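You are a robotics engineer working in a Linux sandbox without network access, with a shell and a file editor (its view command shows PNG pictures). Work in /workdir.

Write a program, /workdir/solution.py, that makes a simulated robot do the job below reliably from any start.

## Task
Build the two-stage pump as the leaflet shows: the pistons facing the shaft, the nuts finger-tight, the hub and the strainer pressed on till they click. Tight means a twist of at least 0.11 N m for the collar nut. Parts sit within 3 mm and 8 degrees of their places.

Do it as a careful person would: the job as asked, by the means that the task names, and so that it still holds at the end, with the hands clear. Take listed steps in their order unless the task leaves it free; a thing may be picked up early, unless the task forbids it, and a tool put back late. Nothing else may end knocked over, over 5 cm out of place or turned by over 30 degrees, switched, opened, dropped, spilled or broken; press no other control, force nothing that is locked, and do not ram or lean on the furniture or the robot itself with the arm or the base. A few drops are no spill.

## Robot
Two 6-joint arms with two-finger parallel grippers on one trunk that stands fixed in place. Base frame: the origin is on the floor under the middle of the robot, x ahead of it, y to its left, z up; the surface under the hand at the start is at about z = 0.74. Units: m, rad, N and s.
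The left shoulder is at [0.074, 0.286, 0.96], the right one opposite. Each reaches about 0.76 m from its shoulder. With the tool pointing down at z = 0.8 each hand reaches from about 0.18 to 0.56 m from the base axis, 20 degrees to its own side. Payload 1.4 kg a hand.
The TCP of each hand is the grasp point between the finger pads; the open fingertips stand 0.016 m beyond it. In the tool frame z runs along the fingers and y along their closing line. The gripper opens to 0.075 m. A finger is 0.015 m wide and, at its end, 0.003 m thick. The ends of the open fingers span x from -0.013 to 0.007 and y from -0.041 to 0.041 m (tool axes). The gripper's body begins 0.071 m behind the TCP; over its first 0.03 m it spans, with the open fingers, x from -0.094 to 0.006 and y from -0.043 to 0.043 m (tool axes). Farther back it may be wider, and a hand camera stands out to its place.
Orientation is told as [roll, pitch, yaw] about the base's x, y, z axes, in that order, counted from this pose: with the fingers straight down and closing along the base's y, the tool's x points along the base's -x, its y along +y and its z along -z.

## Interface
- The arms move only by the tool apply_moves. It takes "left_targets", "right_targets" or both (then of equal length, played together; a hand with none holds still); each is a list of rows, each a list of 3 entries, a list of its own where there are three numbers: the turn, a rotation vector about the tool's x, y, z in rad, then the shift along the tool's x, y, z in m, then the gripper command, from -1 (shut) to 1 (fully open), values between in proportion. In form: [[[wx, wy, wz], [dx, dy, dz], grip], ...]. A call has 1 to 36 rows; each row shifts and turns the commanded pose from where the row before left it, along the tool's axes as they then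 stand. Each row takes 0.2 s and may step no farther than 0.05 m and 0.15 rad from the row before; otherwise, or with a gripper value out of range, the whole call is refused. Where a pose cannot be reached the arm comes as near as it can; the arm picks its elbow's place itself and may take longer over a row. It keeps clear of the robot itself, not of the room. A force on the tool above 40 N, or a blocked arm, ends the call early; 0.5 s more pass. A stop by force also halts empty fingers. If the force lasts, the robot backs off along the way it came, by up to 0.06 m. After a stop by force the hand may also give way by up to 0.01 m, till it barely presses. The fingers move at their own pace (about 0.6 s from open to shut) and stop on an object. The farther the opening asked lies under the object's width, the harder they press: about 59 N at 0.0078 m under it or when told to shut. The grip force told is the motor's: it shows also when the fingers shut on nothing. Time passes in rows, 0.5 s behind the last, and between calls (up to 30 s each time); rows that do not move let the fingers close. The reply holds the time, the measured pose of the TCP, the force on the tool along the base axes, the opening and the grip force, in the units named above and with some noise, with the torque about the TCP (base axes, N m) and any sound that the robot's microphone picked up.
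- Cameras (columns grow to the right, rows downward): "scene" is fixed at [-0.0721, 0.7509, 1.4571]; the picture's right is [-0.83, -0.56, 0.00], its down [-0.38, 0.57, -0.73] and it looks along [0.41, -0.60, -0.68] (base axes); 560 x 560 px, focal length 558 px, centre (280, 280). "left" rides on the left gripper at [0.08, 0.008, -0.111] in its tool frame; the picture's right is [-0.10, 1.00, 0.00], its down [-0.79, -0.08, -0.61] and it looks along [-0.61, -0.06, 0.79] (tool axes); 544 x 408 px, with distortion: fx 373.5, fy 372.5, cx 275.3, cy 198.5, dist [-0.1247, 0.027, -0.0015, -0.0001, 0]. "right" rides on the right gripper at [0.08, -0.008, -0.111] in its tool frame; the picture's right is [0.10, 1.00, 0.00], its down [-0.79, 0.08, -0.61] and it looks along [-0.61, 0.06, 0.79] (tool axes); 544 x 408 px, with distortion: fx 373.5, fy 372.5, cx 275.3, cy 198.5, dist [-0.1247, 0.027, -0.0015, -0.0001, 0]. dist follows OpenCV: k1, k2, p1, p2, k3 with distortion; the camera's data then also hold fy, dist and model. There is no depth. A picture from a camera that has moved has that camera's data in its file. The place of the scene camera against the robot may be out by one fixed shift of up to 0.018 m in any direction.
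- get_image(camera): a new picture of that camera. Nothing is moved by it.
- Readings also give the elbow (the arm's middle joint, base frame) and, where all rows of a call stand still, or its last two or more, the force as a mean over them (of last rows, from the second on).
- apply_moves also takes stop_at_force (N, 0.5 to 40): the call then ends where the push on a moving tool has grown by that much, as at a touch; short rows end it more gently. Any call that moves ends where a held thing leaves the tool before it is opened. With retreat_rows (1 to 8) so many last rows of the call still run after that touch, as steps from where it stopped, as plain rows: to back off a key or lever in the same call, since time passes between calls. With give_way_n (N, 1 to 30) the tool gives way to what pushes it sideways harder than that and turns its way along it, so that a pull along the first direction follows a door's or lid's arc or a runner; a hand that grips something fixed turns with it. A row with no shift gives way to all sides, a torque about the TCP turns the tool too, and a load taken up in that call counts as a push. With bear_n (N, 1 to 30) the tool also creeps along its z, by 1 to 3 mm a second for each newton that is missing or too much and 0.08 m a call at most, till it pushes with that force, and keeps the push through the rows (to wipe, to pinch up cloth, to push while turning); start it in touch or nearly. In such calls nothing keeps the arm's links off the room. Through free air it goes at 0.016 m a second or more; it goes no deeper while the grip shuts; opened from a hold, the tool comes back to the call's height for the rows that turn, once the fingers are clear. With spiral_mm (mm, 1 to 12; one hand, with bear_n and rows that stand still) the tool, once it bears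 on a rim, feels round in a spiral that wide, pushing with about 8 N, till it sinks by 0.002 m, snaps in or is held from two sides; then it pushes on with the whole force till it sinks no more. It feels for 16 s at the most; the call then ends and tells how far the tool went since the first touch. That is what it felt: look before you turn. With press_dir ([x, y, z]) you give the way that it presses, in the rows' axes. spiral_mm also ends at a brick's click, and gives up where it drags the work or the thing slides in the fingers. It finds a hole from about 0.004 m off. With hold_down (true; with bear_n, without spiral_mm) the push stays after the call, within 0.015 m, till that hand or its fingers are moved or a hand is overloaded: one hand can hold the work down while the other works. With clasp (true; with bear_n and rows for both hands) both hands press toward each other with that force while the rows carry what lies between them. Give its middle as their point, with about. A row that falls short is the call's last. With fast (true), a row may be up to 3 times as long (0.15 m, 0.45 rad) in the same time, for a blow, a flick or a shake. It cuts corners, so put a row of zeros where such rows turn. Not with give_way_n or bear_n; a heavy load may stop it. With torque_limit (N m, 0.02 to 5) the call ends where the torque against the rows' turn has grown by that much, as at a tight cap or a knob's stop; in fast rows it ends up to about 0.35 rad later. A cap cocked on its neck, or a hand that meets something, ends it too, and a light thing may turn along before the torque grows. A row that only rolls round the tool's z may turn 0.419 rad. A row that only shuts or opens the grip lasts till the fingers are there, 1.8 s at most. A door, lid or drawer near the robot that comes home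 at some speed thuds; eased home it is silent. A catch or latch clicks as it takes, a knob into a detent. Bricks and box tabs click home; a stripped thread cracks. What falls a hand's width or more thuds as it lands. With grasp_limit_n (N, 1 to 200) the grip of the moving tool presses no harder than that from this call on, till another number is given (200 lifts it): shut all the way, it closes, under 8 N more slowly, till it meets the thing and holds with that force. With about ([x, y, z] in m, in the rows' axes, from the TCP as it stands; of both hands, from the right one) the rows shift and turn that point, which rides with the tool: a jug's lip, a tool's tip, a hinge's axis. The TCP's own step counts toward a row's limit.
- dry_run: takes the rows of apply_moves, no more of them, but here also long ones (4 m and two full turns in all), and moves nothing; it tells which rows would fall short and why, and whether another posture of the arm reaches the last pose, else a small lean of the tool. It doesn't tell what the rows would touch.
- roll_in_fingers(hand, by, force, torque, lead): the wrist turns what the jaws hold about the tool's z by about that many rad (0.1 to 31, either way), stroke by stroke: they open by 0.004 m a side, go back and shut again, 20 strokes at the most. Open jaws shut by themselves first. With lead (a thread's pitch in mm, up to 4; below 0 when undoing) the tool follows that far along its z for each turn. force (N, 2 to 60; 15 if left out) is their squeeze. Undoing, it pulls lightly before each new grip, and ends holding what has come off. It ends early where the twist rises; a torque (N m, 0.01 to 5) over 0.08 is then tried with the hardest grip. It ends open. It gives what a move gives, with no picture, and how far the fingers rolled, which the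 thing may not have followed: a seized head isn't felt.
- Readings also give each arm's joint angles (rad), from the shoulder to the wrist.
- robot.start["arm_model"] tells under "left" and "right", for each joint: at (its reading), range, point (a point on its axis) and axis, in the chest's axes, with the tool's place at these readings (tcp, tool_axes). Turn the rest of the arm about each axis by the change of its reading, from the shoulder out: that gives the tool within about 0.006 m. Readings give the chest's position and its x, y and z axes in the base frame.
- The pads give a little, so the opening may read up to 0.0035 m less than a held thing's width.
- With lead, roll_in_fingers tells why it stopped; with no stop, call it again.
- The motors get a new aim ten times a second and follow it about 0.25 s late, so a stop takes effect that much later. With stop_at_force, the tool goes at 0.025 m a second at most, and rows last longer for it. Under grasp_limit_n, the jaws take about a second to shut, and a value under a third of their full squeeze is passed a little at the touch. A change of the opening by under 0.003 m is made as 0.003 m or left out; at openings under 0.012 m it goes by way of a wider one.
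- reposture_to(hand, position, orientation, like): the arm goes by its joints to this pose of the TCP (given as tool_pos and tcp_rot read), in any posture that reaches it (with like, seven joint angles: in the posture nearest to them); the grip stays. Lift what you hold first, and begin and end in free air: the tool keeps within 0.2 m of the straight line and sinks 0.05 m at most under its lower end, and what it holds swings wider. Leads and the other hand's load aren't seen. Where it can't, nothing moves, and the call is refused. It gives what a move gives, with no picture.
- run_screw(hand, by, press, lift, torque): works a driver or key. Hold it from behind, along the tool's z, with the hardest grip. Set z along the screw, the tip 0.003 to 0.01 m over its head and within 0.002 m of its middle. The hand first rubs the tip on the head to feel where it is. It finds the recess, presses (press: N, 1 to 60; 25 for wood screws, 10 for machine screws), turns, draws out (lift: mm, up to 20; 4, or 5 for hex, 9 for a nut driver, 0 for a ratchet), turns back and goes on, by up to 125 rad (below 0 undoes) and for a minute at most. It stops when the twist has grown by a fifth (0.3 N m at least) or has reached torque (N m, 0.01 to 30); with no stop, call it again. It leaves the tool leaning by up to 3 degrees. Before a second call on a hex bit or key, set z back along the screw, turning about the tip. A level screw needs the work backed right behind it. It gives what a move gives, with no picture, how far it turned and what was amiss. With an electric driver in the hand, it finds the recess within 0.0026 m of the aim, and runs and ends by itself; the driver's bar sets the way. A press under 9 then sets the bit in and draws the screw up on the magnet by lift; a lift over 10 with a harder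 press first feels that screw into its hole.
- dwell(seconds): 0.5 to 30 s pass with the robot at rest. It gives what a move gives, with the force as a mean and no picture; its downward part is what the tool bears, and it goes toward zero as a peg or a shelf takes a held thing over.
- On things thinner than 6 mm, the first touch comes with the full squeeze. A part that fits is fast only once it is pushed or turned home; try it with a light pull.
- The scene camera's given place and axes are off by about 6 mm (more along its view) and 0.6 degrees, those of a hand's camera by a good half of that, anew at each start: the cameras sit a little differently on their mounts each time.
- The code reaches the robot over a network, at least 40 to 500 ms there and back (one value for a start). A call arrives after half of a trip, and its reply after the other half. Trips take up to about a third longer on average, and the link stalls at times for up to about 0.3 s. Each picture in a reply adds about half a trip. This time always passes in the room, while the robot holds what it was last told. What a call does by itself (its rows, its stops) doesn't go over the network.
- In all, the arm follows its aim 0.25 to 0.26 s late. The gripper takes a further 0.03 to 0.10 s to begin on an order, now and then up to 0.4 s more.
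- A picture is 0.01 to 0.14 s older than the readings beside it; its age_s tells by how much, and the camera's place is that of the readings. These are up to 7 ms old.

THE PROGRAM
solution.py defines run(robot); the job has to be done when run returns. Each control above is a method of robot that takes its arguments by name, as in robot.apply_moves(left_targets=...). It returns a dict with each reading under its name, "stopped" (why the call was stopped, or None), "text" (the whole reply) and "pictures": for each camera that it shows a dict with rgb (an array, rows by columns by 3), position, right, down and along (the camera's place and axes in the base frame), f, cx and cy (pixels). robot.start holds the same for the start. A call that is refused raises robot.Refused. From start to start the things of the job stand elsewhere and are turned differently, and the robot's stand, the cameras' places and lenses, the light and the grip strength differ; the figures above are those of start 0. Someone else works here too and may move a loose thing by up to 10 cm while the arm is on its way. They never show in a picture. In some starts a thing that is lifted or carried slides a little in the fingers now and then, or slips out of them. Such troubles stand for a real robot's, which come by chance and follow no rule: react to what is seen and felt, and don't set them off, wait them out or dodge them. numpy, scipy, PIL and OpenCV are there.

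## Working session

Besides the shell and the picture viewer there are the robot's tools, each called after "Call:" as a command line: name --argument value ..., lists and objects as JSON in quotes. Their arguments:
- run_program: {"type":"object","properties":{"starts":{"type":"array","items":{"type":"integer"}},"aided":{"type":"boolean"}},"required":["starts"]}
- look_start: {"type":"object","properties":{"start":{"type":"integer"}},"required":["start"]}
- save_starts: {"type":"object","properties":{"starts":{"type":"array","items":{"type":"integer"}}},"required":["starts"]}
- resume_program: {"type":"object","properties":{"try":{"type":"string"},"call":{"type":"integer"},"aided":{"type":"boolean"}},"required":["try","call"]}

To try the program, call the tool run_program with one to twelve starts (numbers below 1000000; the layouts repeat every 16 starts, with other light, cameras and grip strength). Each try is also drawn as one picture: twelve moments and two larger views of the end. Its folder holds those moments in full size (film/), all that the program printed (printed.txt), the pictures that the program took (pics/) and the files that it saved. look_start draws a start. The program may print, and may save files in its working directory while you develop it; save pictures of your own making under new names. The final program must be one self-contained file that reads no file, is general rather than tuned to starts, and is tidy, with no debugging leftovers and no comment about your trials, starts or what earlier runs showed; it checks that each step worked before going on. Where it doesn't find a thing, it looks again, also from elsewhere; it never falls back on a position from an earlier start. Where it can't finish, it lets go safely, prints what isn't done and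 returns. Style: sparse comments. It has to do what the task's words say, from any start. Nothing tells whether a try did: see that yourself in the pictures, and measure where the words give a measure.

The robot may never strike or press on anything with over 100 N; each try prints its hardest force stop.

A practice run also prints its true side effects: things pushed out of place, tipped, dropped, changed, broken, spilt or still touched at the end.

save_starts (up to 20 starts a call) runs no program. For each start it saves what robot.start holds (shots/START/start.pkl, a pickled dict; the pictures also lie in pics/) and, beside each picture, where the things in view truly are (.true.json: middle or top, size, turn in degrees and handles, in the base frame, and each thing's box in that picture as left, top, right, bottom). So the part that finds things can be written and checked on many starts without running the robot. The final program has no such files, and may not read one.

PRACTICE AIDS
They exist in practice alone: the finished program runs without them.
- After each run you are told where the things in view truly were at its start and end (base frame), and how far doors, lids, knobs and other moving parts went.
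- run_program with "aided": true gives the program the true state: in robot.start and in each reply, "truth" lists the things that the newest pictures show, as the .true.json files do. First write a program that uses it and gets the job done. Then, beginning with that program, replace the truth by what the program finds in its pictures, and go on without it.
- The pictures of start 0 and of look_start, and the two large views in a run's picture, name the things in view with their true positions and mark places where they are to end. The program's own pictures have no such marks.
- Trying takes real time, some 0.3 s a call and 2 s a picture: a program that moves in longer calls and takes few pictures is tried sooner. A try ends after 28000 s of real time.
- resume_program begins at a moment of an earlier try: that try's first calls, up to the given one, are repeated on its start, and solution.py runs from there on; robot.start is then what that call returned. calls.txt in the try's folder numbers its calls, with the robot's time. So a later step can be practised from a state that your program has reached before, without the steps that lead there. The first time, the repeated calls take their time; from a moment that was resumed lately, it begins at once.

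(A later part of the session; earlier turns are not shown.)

Call:
run_program --starts '[163,164,165,166,167,168,169,170,171,172,173,174]'

```text
start 163: the program ran to its end; ended at 1314 s after 760 calls; force stops 0; side effects: none; picture: runs/062_start163/film.png
truly, at the start (base frame, m): drive shaft middle [0.639, 0.323, 0.79], turned 78.0 degrees; idler gear middle [0.186, -0.061, 0.761], turned -23.0 degrees; port plate middle [0.373, 0.344, 0.749], turned -51.0 degrees; eccentric bearing middle [0.382, -0.162, 0.747], turned 130.0 degrees; piston element middle [0.37, -0.463, 0.753], turned -179.0 degrees; piston element middle [0.305, -0.138, 0.753], turned 104.0 degrees; piston element middle [0.2, 0.045, 0.753], turned 90.0 degrees; bearing carrier middle [0.22, 0.134, 0.749], turned 0.0 degrees; shaft bearing middle [0.374, 0.117, 0.745], turned -73.0 degrees; bronze spacer middle [0.46, -0.268, 0.745], turned -102.0 degrees; drive spider middle [0.465, -0.364, 0.745], turned 89.0 degrees; collar nut middle [0.288, -0.217, 0.748], turned -60.0 degrees; collar nut middle [0.572, -0.147, 0.748], turned 90.0 degrees; collar nut middle [0.231, -0.129, 0.748], turned -88.0 degrees; coupling hub middle [0.522, -0.062, 0.752], turned 102.0 degrees; suction strainer middle [0.636, 0.2, 0.766], turned 101.0 degrees
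truly, at the end (base frame, m): drive shaft middle [0.4, 0.0, 0.811], turned 53.0 degrees; port plate middle [0.4, 0.0, 0.793], turned -90.0 degrees; piston element middle [0.363, -0.021, 0.805], turned -151.0 degrees; piston element middle [0.4, 0.041, 0.805], turned 91.0 degrees; bearing carrier middle [0.4, 0.011, 0.828], turned -90.0 degrees; shaft bearing middle [0.4, 0.0, 0.832], turned -35.0 degrees; drive spider middle [0.4, 0.0, 0.868], turned 178.0 degrees; collar nut middle [0.441, -0.024, 0.834], turned 114.0 degrees; collar nut middle [0.4, 0.047, 0.834], turned 22.0 degrees; collar nut middle [0.359, -0.024, 0.834], turned -108.0 degrees; coupling hub middle [0.4, 0.0, 0.861], turned 118.0 degrees; suction strainer middle [0.312, 0.0, 0.799], turned 94.0 degrees; gear board middle [0.39, 0.19, 0.75], turned -90.0 degrees
Trying again: the left arm can't reach there.
Trying again: the right arm can't reach there.
Trying again: the drive spider has slipped out.
The pump is built.

start 164: the program ran to its end; ended at 1236 s after 733 calls; force stops 0; side effects: none; picture: runs/062_start164/film.png
truly, at the start (base frame, m): drive shaft middle [0.263, 0.17, 0.79], turned -129.0 degrees; idler gear middle [0.542, 0.162, 0.761], turned -150.0 degrees; port plate middle [0.313, 0.368, 0.749], turned -11.0 degrees; eccentric bearing middle [0.6, 0.171, 0.747], turned 160.0 degrees; piston element middle [0.276, 0.097, 0.753], turned -139.0 degrees; piston element middle [0.469, -0.377, 0.753], turned -71.0 degrees; piston element middle [0.307, -0.133, 0.753], turned 56.0 degrees; bearing carrier middle [0.642, 0.323, 0.749], turned -14.0 degrees; shaft bearing middle [0.301, -0.006, 0.745], turned 162.0 degrees; bronze spacer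 middle [0.407, -0.068, 0.745], turned -94.0 degrees; drive spider middle [0.611, -0.329, 0.745], turned 125.0 degrees; collar nut middle [0.236, -0.232, 0.748], turned -69.0 degrees; collar nut middle [0.366, -0.264, 0.748], turned 158.0 degrees; collar nut middle [0.315, -0.195, 0.748], turned 119.0 degrees; coupling hub middle [0.493, -0.143, 0.752], turned -124.0 degrees; suction strainer middle [0.528, 0.004, 0.776], turned 23.0 degrees
truly, at the end (base frame, m): idler gear middle [0.45, 0.02, 0.781], turned 144.0 degrees; port plate middle [0.45, 0.049, 0.793], turned -90.0 degrees; piston element middle [0.486, 0.028, 0.805], turned -30.0 degrees; piston element middle [0.451, 0.092, 0.805], turned 90.0 degrees; piston element middle [0.414, 0.028, 0.805], turned -150.0 degrees; bearing carrier middle [0.45, 0.061, 0.828], turned -90.0 degrees; shaft bearing middle [0.45, 0.05, 0.832], turned 178.0 degrees; drive spider middle [0.451, 0.05, 0.868], turned -164.0 degrees; collar nut middle [0.45, 0.097, 0.834], turned -109.0 degrees; collar nut middle [0.409, 0.026, 0.834], turned 65.0 degrees; collar nut middle [0.491, 0.026, 0.834], turned 11.0 degrees; coupling hub middle [0.45, 0.05, 0.861], turned -104.0 degrees; suction strainer middle [0.362, 0.05, 0.799], turned 119.0 degrees; gear board middle [0.44, 0.24, 0.75], turned -90.0 degrees
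Trying again: the right arm can't reach there.
The pump is built.

start 165: the program ran to its end; ended at 1547 s after 755 calls; force stops 0; side effects: none; picture: runs/062_start165/film.png
truly, at the start (base frame, m): drive shaft middle [0.211, -0.064, 0.79], turned 111.0 degrees; idler gear middle [0.327, 0.089, 0.771], turned 32.0 degrees; port plate middle [0.264, 0.407, 0.749], turned 130.0 degrees; eccentric bearing middle [0.523, -0.124, 0.747], turned 135.0 degrees; piston element middle [0.225, 0.005, 0.753], turned -84.0 degrees; piston element middle [0.287, -0.311, 0.753], turned -3.0 degrees; piston element middle [0.215, -0.349, 0.753], turned 24.0 degrees; bearing carrier middle [0.536, 0.422, 0.749], turned 102.0 degrees; shaft bearing middle [0.557, -0.3, 0.745], turned -5.0 degrees; bronze spacer middle [0.524, -0.245, 0.745], turned 22.0 degrees; drive spider middle [0.52, 0.092, 0.745], turned 134.0 degrees; collar nut middle [0.232, 0.093, 0.748], turned 111.0 degrees; collar nut middle [0.311, -0.208, 0.748], turned 109.0 degrees; collar nut middle [0.224, -0.244, 0.748], turned -165.0 degrees; coupling hub middle [0.247, -0.156, 0.752], turned 109.0 degrees; suction strainer middle [0.461, 0.274, 0.766], turned 13.0 degrees
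truly, at the end (base frame, m): port plate middle [0.4, 0.0, 0.793], turned -90.0 degrees; piston element middle [0.401, 0.042, 0.805], turned 91.0 degrees; piston element middle [0.437, -0.021, 0.805], turned -30.0 degrees; piston element middle [0.364, -0.021, 0.805], turned -150.0 degrees; bearing carrier middle [0.39, -0.006, 0.828], turned 30.0 degrees; shaft bearing middle [0.4, 0.0, 0.832], turned 49.0 degrees; drive spider middle [0.4, 0.0, 0.868], turned 88.0 degrees; collar nut middle [0.359, -0.024, 0.834], turned -48.0 degrees; collar nut middle [0.441, -0.024, 0.834], turned 10.0 degrees; collar nut middle [0.4, 0.047, 0.834], turned 176.0 degrees; coupling hub middle [0.4, 0.0, 0.861], turned 88.0 degrees; suction strainer middle [0.312, 0.0, 0.799], turned -2.0 degrees; gear board middle [0.39, 0.19, 0.75], turned -90.0 degrees
Trying again: the left arm can't reach there.
Trying again: the right arm can't reach there.
Trying again: the right arm can't reach there.
The pump is built.

start 166: the program ran to its end; ended at 1317 s after 833 calls; force stops 0; side effects: none; picture: runs/062_start166/film.png
truly, at the start (base frame, m): drive shaft middle [0.445, -0.104, 0.79], turned -171.0 degrees; idler gear middle [0.351, 0.124, 0.761], turned 144.0 degrees; port plate middle [0.407, 0.436, 0.749], turned -66.0 degrees; eccentric bearing middle [0.381, -0.136, 0.747], turned -120.0 degrees; piston element middle [0.522, -0.378, 0.753], turned 106.0 degrees; piston element middle [0.392, -0.341, 0.753], turned -8.0 degrees; piston element middle [0.336, 0.057, 0.753], turned 95.0 degrees; bearing carrier middle [0.63, 0.375, 0.749], turned 121.0 degrees; shaft bearing middle [0.331, -0.347, 0.745], turned 127.0 degrees; bronze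 spacer middle [0.399, -0.211, 0.745], turned 86.0 degrees; drive spider middle [0.618, -0.056, 0.745], turned -152.0 degrees; collar nut middle [0.335, -0.025, 0.748], turned 128.0 degrees; collar nut middle [0.537, -0.206, 0.748], turned 30.0 degrees; collar nut middle [0.554, -0.098, 0.748], turned 122.0 degrees; coupling hub middle [0.291, -0.203, 0.752], turned -48.0 degrees; suction strainer middle [0.453, 0.171, 0.758], turned 53.0 degrees
truly, at the end (base frame, m): idler gear middle [0.5, 0.02, 0.781], turned 156.0 degrees; port plate middle [0.5, 0.05, 0.793], turned -90.0 degrees; eccentric bearing middle [0.499, 0.049, 0.809], turned -84.0 degrees; piston element middle [0.5, 0.092, 0.805], turned 90.0 degrees; piston element middle [0.536, 0.029, 0.805], turned -30.0 degrees; piston element middle [0.463, 0.029, 0.805], turned -151.0 degrees; bearing carrier middle [0.491, 0.044, 0.828], turned 30.0 degrees; shaft bearing middle [0.5, 0.05, 0.832], turned -172.0 degrees; bronze spacer middle [0.5, 0.05, 0.842], turned 134.0 degrees; drive spider middle [0.5, 0.051, 0.868], turned -133.0 degrees; collar nut middle [0.541, 0.026, 0.834], turned 5.0 degrees; collar nut middle [0.459, 0.026, 0.834], turned 42.0 degrees; coupling hub middle [0.5, 0.05, 0.861], turned -13.0 degrees; suction strainer middle [0.412, 0.05, 0.799], turned 109.0 degrees
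The pump is built.

start 167: the program ran to its end; ended at 1296 s after 792 calls; force stops 0; side effects: none; picture: runs/062_start167/film.png
truly, at the start (base frame, m): drive shaft middle [0.558, -0.115, 0.8], turned 29.0 degrees; idler gear middle [0.472, -0.144, 0.771], turned 94.0 degrees; port plate middle [0.375, 0.275, 0.749], turned -66.0 degrees; eccentric bearing middle [0.345, -0.112, 0.747], turned 72.0 degrees; piston element middle [0.409, -0.293, 0.753], turned -64.0 degrees; piston element middle [0.303, -0.329, 0.753], turned -156.0 degrees; piston element middle [0.274, -0.219, 0.753], turned -79.0 degrees; bearing carrier middle [0.593, 0.318, 0.749], turned -19.0 degrees; shaft bearing middle [0.622, -0.303, 0.745], turned -118.0 degrees; bronze spacer middle [0.443, -0.461, 0.745], turned 115.0 degrees; drive spider middle [0.636, 0.009, 0.745], turned -177.0 degrees; collar nut middle [0.572, -0.365, 0.748], turned -31.0 degrees; collar nut middle [0.432, -0.382, 0.748], turned -39.0 degrees; collar nut middle [0.644, -0.06, 0.748], turned -132.0 degrees; coupling hub middle [0.58, -0.415, 0.752], turned 87.0 degrees; suction strainer middle [0.312, 0.006, 0.766], turned -158.0 degrees
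truly, at the end (base frame, m): port plate middle [0.501, -0.05, 0.793], turned -90.0 degrees; eccentric bearing middle [0.502, -0.049, 0.809], turned 101.0 degrees; piston element middle [0.537, -0.071, 0.805], turned -30.0 degrees; piston element middle [0.501, -0.008, 0.805], turned 91.0 degrees; bearing carrier middle [0.501, -0.038, 0.828], turned -90.0 degrees; shaft bearing middle [0.501, -0.05, 0.832], turned -90.0 degrees; drive spider middle [0.5, -0.05, 0.868], turned -169.0 degrees; collar nut middle [0.5, -0.003, 0.834], turned -92.0 degrees; collar nut middle [0.541, -0.074, 0.834], turned -96.0 degrees; coupling hub middle [0.5, -0.05, 0.861], turned 131.0 degrees; suction strainer middle [0.412, -0.05, 0.799], turned -121.0 degrees
Trying again: the piston element has slipped out.
The pump is built.

start 168: the program ran to its end; ended at 1396 s after 786 calls; force stops 0; side effects: none; picture: runs/062_start168/film.png
truly, at the start (base frame, m): drive shaft middle [0.299, 0.342, 0.79], turned 82.0 degrees; idler gear middle [0.335, 0.005, 0.761], turned 126.0 degrees; port plate middle [0.371, 0.496, 0.749], turned 53.0 degrees; eccentric bearing middle [0.668, 0.086, 0.747], turned -82.0 degrees; piston element middle [0.319, 0.107, 0.753], turned 131.0 degrees; piston element middle [0.416, -0.014, 0.753], turned -86.0 degrees; piston element middle [0.295, -0.174, 0.753], turned 133.0 degrees; bearing carrier middle [0.668, 0.552, 0.749], turned 107.0 degrees; shaft bearing middle [0.572, -0.113, 0.745], turned 106.0 degrees; bronze spacer middle [0.572, -0.271, 0.745], turned 43.0 degrees; drive spider middle [0.594, -0.033, 0.745], turned 179.0 degrees; collar nut middle [0.445, -0.253, 0.748], turned 79.0 degrees;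 collar nut middle [0.528, 0.0, 0.748], turned -89.0 degrees; collar nut middle [0.599, 0.076, 0.748], turned -170.0 degrees; coupling hub middle [0.437, -0.165, 0.752], turned -76.0 degrees; suction strainer middle [0.44, 0.084, 0.776], turned 109.0 degrees
truly, at the end (base frame, m): idler gear middle [0.5, 0.12, 0.781], turned 126.0 degrees; port plate middle [0.5, 0.15, 0.793], turned -90.0 degrees; piston element middle [0.536, 0.129, 0.805], turned -32.0 degrees; piston element middle [0.5, 0.192, 0.805], turned 90.0 degrees; bearing carrier middle [0.49, 0.144, 0.828], turned 30.0 degrees; shaft bearing middle [0.5, 0.15, 0.832], turned 156.0 degrees; drive spider middle [0.5, 0.15, 0.868], turned -157.0 degrees; collar nut middle [0.459, 0.126, 0.834], turned 27.0 degrees; collar nut middle [0.541, 0.126, 0.834], turned 145.0 degrees; collar nut middle [0.5, 0.197, 0.834], turned 4.0 degrees; coupling hub middle [0.5, 0.15, 0.861], turned -36.0 degrees; gear board middle [0.49, 0.34, 0.75], turned -90.0 degrees
The pump is built.

start 169: the program ran to its end; ended at 1378 s after 804 calls; force stops 0; side effects: none; picture: runs/062_start169/film.png
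truly, at the start (base frame, m): drive shaft middle [0.286, 0.182, 0.79], turned -11.0 degrees; idler gear middle [0.602, 0.296, 0.761], turned -147.0 degrees; port plate middle [0.402, 0.43, 0.749], turned -90.0 degrees; eccentric bearing middle [0.599, 0.102, 0.747], turned -110.0 degrees; piston element middle [0.3, -0.098, 0.753], turned -163.0 degrees; piston element middle [0.343, 0.01, 0.753], turned 89.0 degrees; piston element middle [0.44, -0.245, 0.753], turned -5.0 degrees; bearing carrier middle [0.596, 0.44, 0.749], turned -106.0 degrees; shaft bearing middle [0.414, -0.097, 0.745], turned 59.0 degrees; bronze spacer middle [0.618, -0.206, 0.745], turned 3.0 degrees; drive spider middle [0.582, 0.183, 0.745], turned 168.0 degrees; collar nut middle [0.36, -0.105, 0.748], turned -159.0 degrees; collar nut middle [0.232, 0.105, 0.748], turned 12.0 degrees; collar nut middle [0.549, 0.01, 0.748], turned -17.0 degrees; coupling hub middle [0.37, -0.249, 0.752], turned 72.0 degrees; suction strainer middle [0.325, 0.158, 0.758], turned 120.0 degrees
truly, at the end (base frame, m): port plate middle [0.45, 0.1, 0.793], turned -90.0 degrees; piston element middle [0.486, 0.079, 0.805], turned -30.0 degrees; piston element middle [0.413, 0.079, 0.805], turned -151.0 degrees; piston element middle [0.45, 0.142, 0.805], turned 90.0 degrees; bearing carrier middle [0.45, 0.112, 0.828], turned -90.0 degrees; shaft bearing middle [0.45, 0.1, 0.832], turned 90.0 degrees; drive spider middle [0.451, 0.1, 0.868], turned 117.0 degrees; collar nut middle [0.491, 0.076, 0.834], turned 115.0 degrees; collar nut middle [0.409, 0.076, 0.834], turned -18.0 degrees; collar nut middle [0.45, 0.147, 0.834], turned -170.0 degrees; coupling hub middle [0.45, 0.1, 0.861], turned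 115.0 degrees; suction strainer middle [0.362, 0.1, 0.799], turned 102.0 degrees; gear board middle [0.44, 0.29, 0.75], turned -90.0 degrees
Trying again: no way is found to take the suction strainer.
The pump is built.

start 170: the program ran to its end; ended at 1391 s after 806 calls; force stops 0; side effects: none; picture: runs/062_start170/film.png
truly, at the start (base frame, m): drive shaft middle [0.631, 0.097, 0.79], turned -40.0 degrees; idler gear middle [0.477, 0.145, 0.771], turned -172.0 degrees; port plate middle [0.364, 0.5, 0.749], turned -141.0 degrees; eccentric bearing middle [0.481, -0.111, 0.747], turned 178.0 degrees; piston element middle [0.431, -0.191, 0.753], turned 67.0 degrees; piston element middle [0.324, -0.004, 0.753], turned -73.0 degrees; piston element middle [0.315, -0.263, 0.753], turned 85.0 degrees; bearing carrier middle [0.342, 0.123, 0.749], turned -177.0 degrees; shaft bearing middle [0.308, -0.165, 0.745], turned -176.0 degrees; bronze spacer middle [0.538, -0.344, 0.745], turned 44.0 degrees; drive spider middle [0.571, -0.243, 0.745], turned 46.0 degrees; collar nut middle [0.645, -0.157, 0.748], turned 23.0 degrees; collar nut middle [0.637, -0.003, 0.748], turned -157.0 degrees; collar nut middle [0.525, -0.185, 0.748], turned 151.0 degrees; coupling hub middle [0.607, -0.076, 0.752], turned -52.0 degrees; suction strainer middle [0.501, 0.442, 0.766], turned -132.0 degrees
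truly, at the end (base frame, m): port plate middle [0.5, 0.05, 0.793], turned -89.0 degrees; piston element middle [0.5, 0.092, 0.805], turned 90.0 degrees; piston element middle [0.537, 0.029, 0.805], turned -30.0 degrees; piston element middle [0.464, 0.029, 0.805], turned -150.0 degrees; bearing carrier middle [0.511, 0.044, 0.828], turned 150.0 degrees; shaft bearing middle [0.5, 0.05, 0.832], turned -135.0 degrees; bronze spacer middle [0.5, 0.05, 0.842], turned 71.0 degrees; drive spider middle [0.5, 0.049, 0.868], turned 94.0 degrees; collar nut middle [0.459, 0.026, 0.834], turned -33.0 degrees; collar nut middle [0.5, 0.097, 0.834], turned 117.0 degrees; collar nut middle [0.541, 0.026, 0.834], turned 71.0 degrees; coupling hub middle [0.5, 0.05, 0.861], turned -26.0 degrees; suction strainer middle [0.412, 0.05, 0.799], turned 174.0 degrees; gear board middle [0.49, 0.24, 0.75], turned -90.0 degrees
The pump is built.

start 171: the program ran to its end; ended at 769 s after 292 calls; force stops 0; side effects: none; picture: runs/062_start171/film.png
truly, at the start (base frame, m): drive shaft middle [0.446, -0.183, 0.753], turned 176.0 degrees; idler gear middle [0.295, -0.152, 0.761], turned -137.0 degrees; port plate middle [0.27, 0.396, 0.749], turned 84.0 degrees; eccentric bearing middle [0.524, -0.015, 0.747], turned -92.0 degrees; piston element middle [0.297, 0.05, 0.753], turned -142.0 degrees; piston element middle [0.299, -0.432, 0.753], turned 24.0 degrees; piston element middle [0.481, -0.372, 0.753], turned 36.0 degrees; bearing carrier middle [0.424, 0.43, 0.749], turned -124.0 degrees; shaft bearing middle [0.53, -0.186, 0.745], turned -10.0 degrees; bronze spacer middle [0.271, -0.015, 0.745], turned -78.0 degrees; collar nut middle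 [0.259, -0.221, 0.748], turned -166.0 degrees; collar nut middle [0.455, -0.28, 0.748], turned 173.0 degrees; collar nut middle [0.61, -0.231, 0.748], turned 69.0 degrees; coupling hub middle [0.394, -0.292, 0.752], turned 76.0 degrees; suction strainer middle [0.214, 0.078, 0.766], turned 4.0 degrees; gear board middle [0.39, 0.19, 0.75], turned -90.0 degrees
truly, at the end (base frame, m): drive shaft middle [0.4, 0.0, 0.811], turned 17.0 degrees; idler gear middle [0.4, -0.03, 0.781], turned -108.0 degrees; port plate middle [0.403, 0.001, 0.843], turned -100.0 degrees; eccentric bearing middle [0.524, -0.015, 0.747], turned -92.0 degrees; piston element middle [0.297, 0.05, 0.753], turned -142.0 degrees; piston element middle [0.299, -0.432, 0.753], turned 24.0 degrees; piston element middle [0.481, -0.372, 0.753], turned 36.0 degrees; bearing carrier middle [0.424, 0.43, 0.749], turned -124.0 degrees; shaft bearing middle [0.53, -0.186, 0.745], turned -10.0 degrees; bronze spacer middle [0.271, -0.015, 0.745], turned -78.0 degrees; collar nut middle [0.259, -0.221, 0.748], turned -166.0 degrees; collar nut middle [0.455, -0.28, 0.748], turned 173.0 degrees; collar nut middle [0.61, -0.231, 0.748], turned 69.0 degrees; coupling hub middle [0.394, -0.292, 0.752], turned 76.0 degrees; suction strainer middle [0.214, 0.078, 0.766], turned 4.0 degrees; gear board middle [0.39, 0.19, 0.75], turned -90.0 degrees
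Trying again: the port plate has slipped out.
Stopped: no port plate can be found. Not done: port plate, eccentric bearing, piston element, piston element, piston element, bearing carrier, collar nut, collar nut, collar nut, shaft bearing, bronze spacer, coupling hub, suction strainer, drive spider.

start 172: the program ran to its end; ended at 1661 s after 959 calls; force stops 0; side effects: none; picture: runs/062_start172/film.png
truly, at the start (base frame, m): drive shaft middle [0.486, 0.17, 0.771], turned -178.0 degrees; idler gear middle [0.654, -0.015, 0.761], turned -80.0 degrees; port plate middle [0.348, 0.415, 0.749], turned -23.0 degrees; eccentric bearing middle [0.394, -0.054, 0.747], turned 55.0 degrees; piston element middle [0.287, -0.397, 0.753], turned 85.0 degrees; piston element middle [0.302, -0.274, 0.753], turned -80.0 degrees; piston element middle [0.512, -0.24, 0.753], turned -139.0 degrees; bearing carrier middle [0.53, 0.399, 0.749], turned -177.0 degrees; shaft bearing middle [0.579, -0.204, 0.745], turned -141.0 degrees; bronze spacer middle [0.517, -0.302, 0.745], turned -131.0 degrees; drive spider middle [0.617, -0.351, 0.745], turned 123.0 degrees; collar nut middle [0.285, -0.057, 0.748], turned 138.0 degrees; collar nut middle [0.363, -0.283, 0.748], turned 98.0 degrees; collar nut middle [0.318, -0.135, 0.748], turned 137.0 degrees; coupling hub middle [0.458, -0.443, 0.752], turned 50.0 degrees; suction strainer middle [0.501, 0.279, 0.766], turned -10.0 degrees
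truly, at the end (base frame, m): idler gear middle [0.5, -0.03, 0.781], turned -23.0 degrees; port plate middle [0.5, 0.0, 0.793], turned -90.0 degrees; piston element middle [0.5, 0.042, 0.805], turned 90.0 degrees; piston element middle [0.536, -0.021, 0.805], turned -29.0 degrees; piston element middle [0.464, -0.02, 0.805], turned -151.0 degrees; bearing carrier middle [0.511, -0.006, 0.828], turned 150.0 degrees; shaft bearing middle [0.5, 0.0, 0.832], turned -120.0 degrees; drive spider middle [0.5, 0.001, 0.868], turned 168.0 degrees; collar nut middle [0.459, -0.024, 0.834], turned -24.0 degrees; collar nut middle [0.5, 0.047, 0.834], turned 26.0 degrees; collar nut middle [0.541, -0.024, 0.834], turned 23.0 degrees; coupling hub middle [0.5, 0.0, 0.861], turned 108.0 degrees; suction strainer middle [0.412, 0.0, 0.799], turned -55.0 degrees
Trying again: the piston element has slipped out.
Trying again: the fingers meet something by the piston element.
Trying again: the right arm can't reach there.
The pump is built.

start 173: the program ran to its end; ended at 1105 s after 736 calls; force stops 0; side effects: none; picture: runs/062_start173/film.png
truly, at the start (base frame, m): drive shaft middle [0.267, 0.073, 0.79], turned 112.0 degrees; idler gear middle [0.528, 0.068, 0.771], turned 133.0 degrees; port plate middle [0.306, 0.505, 0.749], turned -30.0 degrees; eccentric bearing middle [0.4, -0.282, 0.747], turned 95.0 degrees; piston element middle [0.346, -0.103, 0.753], turned 3.0 degrees; piston element middle [0.243, -0.084, 0.753], turned -86.0 degrees; piston element middle [0.306, -0.342, 0.753], turned 159.0 degrees; bearing carrier middle [0.566, 0.382, 0.749], turned -139.0 degrees; shaft bearing middle [0.427, -0.174, 0.745], turned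 92.0 degrees; bronze spacer middle [0.665, -0.138, 0.745], turned 12.0 degrees; drive spider middle [0.354, -0.218, 0.745], turned -168.0 degrees; collar nut middle [0.326, -0.024, 0.748], turned -146.0 degrees; collar nut middle [0.29, -0.069, 0.748], turned -178.0 degrees; collar nut middle [0.479, -0.219, 0.748], turned -15.0 degrees; coupling hub middle [0.51, -0.142, 0.752], turned 56.0 degrees; suction strainer middle [0.452, -0.059, 0.766], turned -60.0 degrees
truly, at the end (base frame, m): drive shaft middle [0.45, 0.05, 0.811], turned 132.0 degrees; port plate middle [0.45, 0.05, 0.793], turned -90.0 degrees; piston element middle [0.45, 0.092, 0.805], turned 90.0 degrees; piston element middle [0.413, 0.029, 0.805], turned -150.0 degrees; bearing carrier middle [0.46, 0.045, 0.828], turned 150.0 degrees; shaft bearing middle [0.45, 0.05, 0.832], turned 115.0 degrees; drive spider middle [0.45, 0.05, 0.868], turned -167.0 degrees; collar nut middle [0.491, 0.026, 0.834], turned 134.0 degrees; collar nut middle [0.45, 0.097, 0.834], turned 58.0 degrees; collar nut middle [0.409, 0.026, 0.834], turned -109.0 degrees; coupling hub middle [0.45, 0.05, 0.861], turned 72.0 degrees; suction strainer middle [0.362, 0.05, 0.799], turned 35.0 degrees; gear board middle [0.44, 0.24, 0.75], turned -90.0 degrees
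The pump is built.

start 174: the program ran to its end; ended at 1170 s after 679 calls; force stops 0; side effects: none; picture: runs/062_start174/film.png
truly, at the start (base frame, m): drive shaft middle [0.227, 0.158, 0.79], turned 148.0 degrees; idler gear middle [0.548, 0.054, 0.761], turned 108.0 degrees; port plate middle [0.286, 0.496, 0.749], turned 122.0 degrees; eccentric bearing middle [0.397, -0.045, 0.747], turned 6.0 degrees; piston element middle [0.461, -0.041, 0.753], turned -49.0 degrees; piston element middle [0.32, -0.213, 0.753], turned -37.0 degrees; piston element middle [0.549, -0.282, 0.753], turned -162.0 degrees; bearing carrier middle [0.502, 0.439, 0.749], turned -40.0 degrees; shaft bearing middle [0.545, 0.093, 0.745], turned 174.0 degrees; bronze spacer middle [0.284, -0.121, 0.745], turned -106.0 degrees; drive spider middle [0.538, -0.023, 0.745], turned -85.0 degrees; collar nut middle [0.352, -0.262, 0.748], turned -139.0 degrees; collar nut middle [0.359, -0.11, 0.748], turned -127.0 degrees; collar nut middle [0.55, -0.142, 0.748], turned 19.0 degrees; coupling hub middle [0.55, 0.253, 0.752], turned -149.0 degrees; suction strainer middle [0.218, 0.028, 0.766], turned -68.0 degrees
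truly, at the end (base frame, m): port plate middle [0.401, 0.1, 0.793], turned -90.0 degrees; piston element middle [0.437, 0.079, 0.805], turned -30.0 degrees; piston element middle [0.4, 0.142, 0.805], turned 91.0 degrees; bearing carrier middle [0.4, 0.112, 0.828], turned -91.0 degrees; shaft bearing middle [0.4, 0.1, 0.832], turned -98.0 degrees; drive spider middle [0.401, 0.1, 0.868], turned -110.0 degrees; collar nut middle [0.359, 0.076, 0.834], turned 145.0 degrees; collar nut middle [0.441, 0.076, 0.834], turned -52.0 degrees; collar nut middle [0.4, 0.147, 0.834], turned -79.0 degrees; coupling hub middle [0.4, 0.1, 0.861], turned -169.0 degrees; gear board middle [0.39, 0.29, 0.75], turned -90.0 degrees
The pump is built.
```

```bash
cd /workdir; awk '/STATE 2 /{p=1} p{print}' runs/062_start171/log.txt | cut -c1-190 | grep -v " pump 0" | head -50; grep -n "left the tool" -B6 -A3 runs/062_start171/mycalls.txt | cut -c1-230
```

```text
 156 STATE 2 real 462 s sim 341 rss 225 max 225
 156 port plate left 0.699 True tool [7.0 -0.0] [0.263 0.398 0.749] 37
 159   seen bearing carrier port plate [1.9 0.1 -0.0 0.0 0.0 3.3]
 161   part 0.668 0.631 536 [0.2 -0.2 3.1 0.0 0.0 -0.0]
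 166   closed 37.5 37 0 [0.7 0.3 0.3 1.4 0.7 3.8] [-0.8 0.9 6.2]
 168   held 0.683 523 [-0.4 0.0 -0.2 1.5 -0.8 0.7] slid 0.683 wide 0.684 [-0.4 0.0 -0.3 2.0 -0.9 0.7]
 169 TROUBLE the port plate has slipped out 
 170 SEARCH port plate [0.403 0.002 0.875]
 170 views 5 0 0
 181 views 6 0.00928 0.0278
 188   lead port plate 0.273 [0.398 0.003 0.857]
 197 views 22 0.065 0.128
 243 views 23 0.0495 0.093
277-      lead [-0.2 1.4 -1.7 -1.3 -0.4 -3.0]
278-166 apply_moves left rows 1 {} cpu 0.00 wall 1.35 sim 1.8 | [0.267, 0.395, 0.7665] [-0.8, 0.9, 6.2] [0.08, 0.22, 0.0] op 0.0375 |  
279-      lead [-0.4 0.7 -1.5 -2.6 -2.3 -5.3]
280-167 apply_moves left rows 1 {} cpu 0.00 wall 0.86 sim 1.0 | [0.266, 0.3955, 0.7756] [-0.6, -0.1, -4.2] [0.0, -0.02, 0.0] op 0.0375 |  
281-      lead [0.4 0.1 1.4 -0.7 -2.3 -7.3]
282-168 get_image  rows 0 {'camera': 'left'} cpu 0.00 wall 0.89 sim 0.0 | None None None op None |  
283:169 apply_moves left rows 25 {} cpu 0.33 wall 5.33 sim 6.6 | [0.4056, -0.0042, 0.8922] [1.5, -1.5, 0.8] [0.03, -0.03, 0.02] op 0.0 | stopped in row 25 (left hand): the held thing left the tool; the commanded pose is now the me
284-      lead [0.000 0.000 0.000 0.000 0.000 0.000]
285-170 apply_moves left rows 3 {} cpu 0.01 wall 0.54 sim 1.5 | [0.4068, -0.0053, 0.9431] [-3.0, 3.3, -1.4] [0.0, -0.01, -0.02] op 0.0 |  
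286-      lead [-1.2 1.5 -0.9 4.0 2.7 0.6]
```

```bash
cd /workdir; cat src/50_scene.py
```

```text
# ---------------------------------------------------------------- what stands on the table

class Grasp:
    """A tool pose in a part's frame, with the opening that holds the part and the one that passes it. Fingers that
    meet the part aslant stand `skew` wider till it turns with them; then `slant` changes its pose in the hand."""

    def __init__(self, pose, width, opening, price=0.0, skew=0.0, slant=None):
        self.pose, self.width, self.opening = pose, width, opening
        self.price, self.skew, self.slant = price, skew, slant

    def moved(self, move, price=0.0):
        return Grasp(move @ self.pose, self.width, self.opening, self.price + price, self.skew, self.slant)


class Grip:
    """Two faces of a part, `width` apart along y about `at`, that the fingertips may pass from `top` down to `low`,
    the lower finger of a rolled hand down to `deep`. The part offers them again turned by each of `yaws`."""

    def __init__(self, width, low, top, yaws=range(0, 360, 10), at=(0, 0), slack=4.5, deep=None):
        self.width, self.low, self.top, self.slack, self.deep = np.array([width, low, top, slack, deep or low]) * MM
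        self.yaws, self.at = np.array(yaws) * DEG, np.array(at) * MM

    def grasps(self, yaws, pitch, roll=0.0, flip=0.0, rise=0.0, price=0.0):
        """A positive pitch leans the hand toward its camera; a roll lifts one finger above the other."""
        cos, sin = math.cos(roll), math.sin(roll)
        depth = self.top - self.low - rise
        if roll:
            depth = min(self.top - self.deep - rise - self.slack * sin, (self.width * sin + 9 * MM) / cos)
        width, bite = self.width * cos + depth * sin, depth * cos - self.width * sin
        rotation = rot(X * roll) @ rot(Z * flip) @ rot(-Y * pitch) @ DOWN
        crossing = np.r_[np.clip(6 * math.sin(pitch), -4, 4) * MM, 0, TIP - max(abs(pitch) - 0.7, 0) * 8 * MM]
        drop = (6 * MM - abs(crossing[0])) * abs(math.sin(pitch))
        middle = np.r_[self.at + [0, (width * cos - self.width) / 2], self.top - depth + width * sin / 2 + drop]
        pose, price = frame(middle - rotation @ crossing, rotation), price + max(0.0, 6 - bite / MM) * 0.5
        square = turned(pose, -X * roll, np.r_[self.at + [0, self.width / 2], self.top])
        square[1, 3] = self.at[1]
        grasp = Grasp(pose, self.width, width + 2 * self.slack, price, width - self.width, inv(square) @ pose)
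        return [grasp.moved(flat(yaw=yaw)) for yaw in yaws if bite > 2.4 * MM]

    def side_grasps(self, down):
        """For a part on its side, in whose frame `down` points down."""
        heights = np.linspace(self.low + 2 * MM, self.top - 4 * MM, 3)
        return [grasp for yaw in self.yaws for grasp in
                self.pinches(rot(Z * yaw) @ Y, [rot(Z * yaw) @ np.r_[self.at, height] for height in heights], down)]

    def pinches(self, line, places, down):
        """Grasps that close along the line, if that is about level, and reach just past one of the places."""
        slope, grasps = abs(down @ line), []
        along, steep = unit(down - line * (down @ line)), max(slope - 0.25, 0)
        opening = self.width + 2 * self.slack + steep * self.width * 0.7
        bites = ((8 * MM, 1.0), (4.5 * MM, 1.7), (2.5 * MM, 3.0))[:2 + (self.width < 0.017)]
        for closing in (line, -line)[:0 if slope > 0.52 else 1 if len(self.yaws) > 30 else 2]:
            for pitch, place, (bite, price) in itertools.product(np.arange(-50, 58, 6) * DEG, places, bites):
                rotation = rot(-closing * pitch) @ np.c_[np.cross(closing, along), closing, along]
                pose = frame(place - rotation @ [5 * MM * math.sin(pitch), 0, TIP - bite], rotation)
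                grasps.append(Grasp(pose, self.width, opening, price + 6 * slope + 12 * steep))
        return grasps


class Ends(Grip):
    """The grip on both ends of a part on its side, `off` mm above its axis. It can only lay the part elsewhere."""

    def __init__(self, height, off):
        super().__init__(height, 0, height, ())
        self.off = off * MM

    def side_grasps(self, down):
        return self.pinches(Z, [Z * self.top / 2 - unit(down * [1, 1, 0]) * self.off], down)


class Wall(Grip):
    """The grip with one finger in a ring's bore, which takes only so much of the finger's widening end."""

    def __init__(self, outer, bore, low, top):
        inner, self.bore = math.sqrt(bore ** 2 - 7 ** 2), bore * MM
        super().__init__(outer - inner, low, top, range(0, 360, 15), (0, -(outer + inner) / 2), 2.8)

    def grasps(self, yaws, pitch, roll=0.0, flip=0.0, rise=0.0, price=0.0):
        side = round(math.cos(flip))
        for more in np.arange(12) * MM:
            for grasp in super().grasps([0], pitch, roll, flip, rise + more, price):
                end = carry(grasp.pose, FINGERS[side].points + Y * side * grasp.opening / 2 + Z * MM)
                end = end[end[:, 2] < self.top + MM, :2]
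                centring = -X * (end[:, 0].max() + end[:, 0].min()) / 2
                if norm(end + centring[:2]).max() < self.bore - 1.2 * MM and np.ptp(end[:, 0]) < 1.65 * self.bore:
                    return [grasp.moved(flat(yaw=yaw) @ frame(centring), 8 * roll) for yaw in yaws]
        return []

    def side_grasps(self, _):
        return []


class Kind:
    """A sort of part. It looks the same after a turn by `period` (0: round). It is fitted by its first grip.
    It may be found `lying` at a tilt, and after a fall at any tilt up to `tumble`, on the sides given by `spins`.
    A flat part may have a `bore`, opening at that height, by which it can be dragged."""

    def __init__(self, name, pieces, count, period, grips, lying=0, tumble=180, spins=(0,), bore=0, step=1.2):
        self.name, self.count, self.period, self.grips, self.bore = name, count, period * DEG, grips, bore * MM
        self.shape = Shape(pieces, step, step / 2.4)
        if period < 360:
            self.shape.middle[:2] = 0
        self.skin, self.cloud = self.shape.skin(0.75 * step), self.shape.skin(4)
        self.height, self.radius = self.shape.high[2], norm(self.shape.hull[:, :2]).max()
        self.crown = self.cloud[self.cloud[:, 2] > 0.4 * self.height]
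        usual = [(0, 0)] + [(lying, spins[0])] * (lying > 0)
        others = [(tilt, spin) for tilt in range(18, tumble + 1, 18) for spin in spins[:1 if tilt == 180 else None]]
        self.usual = len(usual)
        self.rests = [self.rest(rot(Y * tilt * DEG) @ rot(Z * spin * DEG)) for tilt, spin in usual + others]

    def rest(self, rotation):
        """The pose on level ground with the middle over the origin."""
        pose = frame(rotation=rotation) @ frame(-self.shape.middle)
        return shifted(pose, -Z * carry(pose, self.shape.hull)[:, 2].min())


IDLER = Kind("idler gear", gear() + rod(6, 20, 41.5, 1.5, GREY), 1, 36,
             [Grip(12, 26, 40, deep=24.8), Grip(34.5, 13, 23.4, range(0, 360, 12))], spins=[18])
SHAFT = Kind("drive shaft", shaft(), 1, 36, [Grip(15, 62, 87)], lying=98, tumble=126, spins=[18])
PLATE = Kind("port plate", port_plate(), 1, 360, [Grip(37, 9, 17.6), Wall(18.4, 11.8, 8, 17.6)], tumble=36, bore=17.6)
ECCENTRIC = Kind("eccentric bearing", bearing(20, 16.4, 12.6, 9.85, 13.8, WARM), 1, 0,
                 [Grip(40, 3, 13.8), Wall(20, 9.85, 1, 13.8)], tumble=90, bore=13.8)
PISTON = Kind("piston element", piston(), 3, 360,
              [Grip(24, 11, 25.7, (0, 180), (-1, 0), deep=3), Grip(39.1, 10, 22, (90,), (0, 5.1)), Ends(25.7, 4)],
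              spins=(90, 270, 0, 180))
CARRIER = Kind("bearing carrier", carrier(), 1, 120, [Grip(43, 10, 19), Wall(21.4, 17.85, 8.5, 19)],
               tumble=54, spins=(0, 30, 60, 90), bore=10)
NUT = Kind("collar nut", nut(), 3, 60,
           [Grip(13, 7, 16, range(30, 360, 60), deep=3), Grip(14, 5, 16, range(0, 180, 15), slack=3.8, deep=3),
            Ends(16, 1)])
BEARING = Kind("shaft bearing", bearing(17.5, 14.8, 10.5, 7.7, 10.8, GREY), 1, 0,
               [Grip(35, 4.4, 10.8, deep=2.2)], tumble=90, bore=10.8)
SPACER = Kind("bronze spacer", [Prism(circle(11.9), 0, 9.7, WARM, rims=(0.6, 1)),
                                hole(circle(7.8), 0, 9.7, rims=(0.3, 1))],
              1, 0, [Grip(24, 2.5, 9.7)], tumble=90, bore=9.7)
HUB = Kind("coupling hub", hub(), 1, 120,
           [Grip(40, 3.5, 13), Grip(8.7, 14, 24, (90, 210, 330), (0, -15.3), 3.5), Ends(13, 16), Ends(25, 15)],
           spins=(0, 30, 60, 90))
STRAINER = Kind("suction strainer", strainer(), 1, 0, [Grip(35, 30, 52, deep=18), Ends(52.4, 1)], lying=90)
SPIDER = Kind("drive spider", spider(), 1, 60,
              [Grip(40, 3.5, 10.3, range(0, 360, 60)), Grip(6.3, 0.5, 10.3, range(30, 360, 60), (18, 0), 3)],
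              tumble=90, spins=(0, 30))
BOARD = Kind("gear board", gear_board(), 1, 180, [], tumble=0, step=2.5)
KINDS = [BOARD, PLATE, CARRIER, SHAFT, STRAINER, IDLER, ECCENTRIC, HUB, SPIDER, BEARING, PISTON, SPACER, NUT]
HOUSING = Shape(housing(), 2.5, 1.0)
HOUSING_SKIN = HOUSING.skin(1.0)
PLATE_HOLES, PLATE_BOSS = Shape(plate_holes()), Shape([Prism(circle(18.4), 7, 17.6)])


class Part:
    def __init__(self, kind, pose, time=0.0):
        self.kind, self.pose, self.fitted = kind, pose, False
        self.belief, self.range, self.lift, self.spins = 5.0, 0.0, 0.0, 0.0
        self.time, self.trail = time, [np.r_[time, self.middle]]

    @property
    def solid(self):
        return self.kind.shape, self.pose

    @property
    def middle(self):
        return carry(self.pose, self.kind.shape.middle)

    @property
    def upright(self):
        return tilt_of(self.pose) < LEVEL

    def advance(self, time):
        """Puts a part that has been found farther along a line at each search where it will be at that time."""
        if len(self.trail) > 2:
            steps = np.diff(self.trail[-3:], axis=0)
            old, new = steps[:, 1:3] / np.maximum(steps[:, :1], 1)
            if norm(new - old) < 0.35 * norm(new):
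                self.pose, self.time = shifted(self.pose, np.r_[new, 0] * (time - self.time)), time


class Relief:
    """The height of everything over the table. Where the hand is above it, it can also come and go straight up."""
    CELL, CORNER, SIZE = 1.5 * MM, np.array([-0.1, -0.8]), (740, 1070)

    def __init__(self, clouds=(), base=None):
        self.heights = np.full(self.SIZE, TABLE, np.float32) if base is None else base.heights.copy()
        for cloud in clouds:
            np.maximum.at(self.heights, self.cells(cloud), cloud[:, 2].astype(np.float32))
        self._grown = {}

    def cells(self, points):
        cell = np.clip((points[..., :2] - self.CORNER) / self.CELL, 0, np.array(self.SIZE) - 1).astype(np.int32)
        return cell[..., 0], cell[..., 1]

    def grown(self, margin):
        if margin not in self._grown:
            size = 2 * round(abs(margin) * MM / self.CELL) + 1
            disc = cv2.getStructuringElement(cv2.MORPH_ELLIPSE, (size, size))
            self._grown[margin] = (cv2.dilate if margin > 0 else cv2.erode)(self.heights, disc)
        return self._grown[margin]

    def hides(self, eyes, point):
        """Whether something stands between each eye and the point."""
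        lines = point + (eyes - point)[:, None] * np.linspace(0, 0.9, 50)[:, None]
        return (self.grown(1.5)[self.cells(lines)] > lines[..., 2]).any(1) | behind_trunk(eyes, point)

    def bed(self, pose, cloud, ray):
        """The pose, slid a little along the ray till the cloud just touches; unchanged if there is no such place."""
        poses = np.array([shifted(pose, ray / ray[2] * height) for height in np.arange(-10, 11) * MM])
        gap = np.abs(self.rise(poses, cloud, -3))
        return poses[gap.argmin()] if gap.min() < MM else pose

    def rise(self, poses, cloud, margin):
        """How far each pose would have to rise for the cloud to clear all that is within `margin` mm sideways."""
        heights, result = self.grown(margin), [np.zeros(0)]
        for some in (np.asarray(poses[rows], np.float32) for rows in batches(len(poses))):
            points = cloud.astype(np.float32) @ some[:, :3, :3].transpose(0, 2, 1) + some[:, None, :3, 3]
            result.append((heights[self.cells(points)] - points[..., 2]).max(1))
        return np.concatenate(result)


def slab(x0, x1, y0, y1, height):
    grid = np.mgrid[x0:x1:MM, y0:y1:MM].reshape(2, -1).T
    return np.c_[grid, np.full(len(grid), height)]


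class Scene:
    """The pump and the parts. `guesses` holds all that was ever sighted, `parts` the likeliest set of them.
    Parts of the `astray` kinds may lie on anything and in any way. `clicked` tells that a snap fit was heard."""

    def __init__(self):
        self.pump, self.guesses, self.parts, self.astray, self.clicked = None, [], [], set(), False
        self.ground = Relief([slab(-0.1, 0.155, -0.435, 0.435, 0.845)])
        self.floor, self.misses, self.time = self.ground, [], 0.0

    def on_pump(self, x=0.0, y=0.0, z=0.0, yaw=0.0):
        return self.pump @ flat(x * MM, y * MM, z * MM, yaw)

    def by_pump(self, part, within=0.14):
        return norm(carry(inv(self.pump), part.middle)[:2]) < within

    @staticmethod
    def in_reach(spot):
        return 0.16 < spot[0] < 0.73 and abs(spot[1]) < 0.62

    def loose(self, kind=None):
        return [part for part in self.parts if not part.fitted and kind in (None, part.kind)]

    def fitted(self, kind=None):
        return [part for part in self.parts if part.fitted and kind in (None, part.kind)]

    def missing(self):
        sure = [part.kind for part in self.parts if part.belief > 0.8]
        return [kind for kind in KINDS if sure.count(kind) < kind.count]

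    def trust(self, part):
        """The greatest belief in a part: low where the fingers have twice closed on nothing."""
        misses = sum(kind is part.kind and norm(place - part.middle) < 0.035 for kind, place in self.misses)
        return 5 if misses < 2 else 0.7

    def fixed(self):
        return [(HOUSING, self.pump)] + [part.solid for part in self.fitted()]

    def solids(self, without=()):
        return [(HOUSING, self.pump)] + [part.solid for part in self.parts if part not in without]

    def sort_out(self):
        self.guesses, self.parts = [part for part in self.guesses if part.belief > 0], []
        for part in sorted(self.guesses, key=lambda part: -part.belief - 10 * part.fitted):
            inside = any(other.kind.shape.envelops(carry(inv(other.pose) @ part.pose, part.kind.cloud)).mean() > 0.25
                         for other in self.loose() if norm(other.middle - part.middle) < 0.12)
            if part.fitted or not inside and sum(other.kind is part.kind for other in self.parts) < part.kind.count:
                self.parts.append(part)
        self.floor = Relief(self.skins([part for part in self.loose() if part.kind is not BOARD]), self.ground)

    def lose(self, part):
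        self.guesses = [other for other in self.guesses if other.kind is not part.kind or other in self.parts]
        part.belief, part.fitted = 0, False
        self.sort_out()

    def floor_for(self, kind):
        if kind in self.astray and kind is not BOARD:
            return Relief(self.skins(self.loose(kind)), self.ground)
        return self.ground if kind is BOARD else self.floor

    def footings(self, kind, pose, eye, floor):
        """The poses along the line of sight at which the part would rest on the floor."""
        middle, level = carry(pose, kind.shape.middle), tilt_of(pose) < LEVEL
        foot = carry(pose, kind.shape.hull)[:, 2].min()
        slide = (eye - middle) / (eye - middle)[2]
        track = middle + slide * (TABLE - foot + np.arange(0, 0.1, 0.002))[:, None]
        reach = np.vstack([np.zeros(2), polar(kind.radius * 0.8, turns(90))])[:5 if kind in self.astray else 1]
        heights = np.unique(floor.heights[floor.cells(track[:, None, :2] + reach)].round(3))
        last = 0.0
        for height in heights if level else np.r_[TABLE, heights]:
            placed = shifted(pose, slide * (height - foot))
            cloud = carry(placed, kind.cloud)
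            gap = cloud[:, 2] - floor.heights[floor.cells(cloud)]
            borne = abs(floor.heights[floor.cells(carry(placed, kind.shape.middle))] - height) < MM
            if not level:
                borne = gap.min() < 6 * MM
            elif kind in self.astray:
                borne = (np.abs(gap[cloud[:, 2] < height + 2 * MM]) < 2.5 * MM).mean() > 0.4
            if borne and (gap < -4 * MM).mean() < 0.1 and height > last + (2 if level else 7) * MM:
                last = height
                yield placed

    def skins(self, without):
        return [carry(self.pump, HOUSING_SKIN)] + [carry(part.pose, part.kind.skin) for part in self.parts
                                                   if part not in without]

    def relief(self, without=()):
        """All that is known, with a ramp behind it where the leaflet may lean."""
        relief = Relief(self.skins(without), self.ground)
        xs, ys = (Relief.CORNER[k] + Relief.CELL * np.arange(Relief.SIZE[k]) for k in (0, 1))
        foot = np.where(np.abs(ys - self.pump[1, 3]) < 0.4, max(0.6, self.pump[0, 3] + 0.16), 0.8)
        for part in self.loose():
            beside = np.abs(ys - part.middle[1]) < 0.12
            foot[beside] = np.maximum(foot[beside], part.middle[0] + part.kind.radius + 0.025)
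        ramp = np.clip(TABLE + 1.7 * (xs[:, None] - foot), 0, 1.03)
        relief.heights = np.maximum(relief.heights, ramp, dtype=np.float32)
        return relief

    def free_spots(self, part):
        """Places well clear of everything else, within the patch of table on which things were found."""
        grid = np.mgrid[0.2:0.6:0.02, -0.5:0.5:0.02].reshape(2, -1).T
        grid = grid[(grid @ self.patch[:, :2].T + self.patch[:, 2] < -0.012 - part.kind.radius / 2).all(1)]
        relief = self.relief([part])
        room = cv2.distanceTransform((relief.heights < TABLE + MM).astype(np.uint8), cv2.DIST_L2, 5) * Relief.CELL
        room = room[relief.cells(grid)] - part.kind.radius
        roomy = room > np.clip(room.max(initial=0) - 0.005, 0.008, 0.022)
        return grid[roomy], room[roomy]
```

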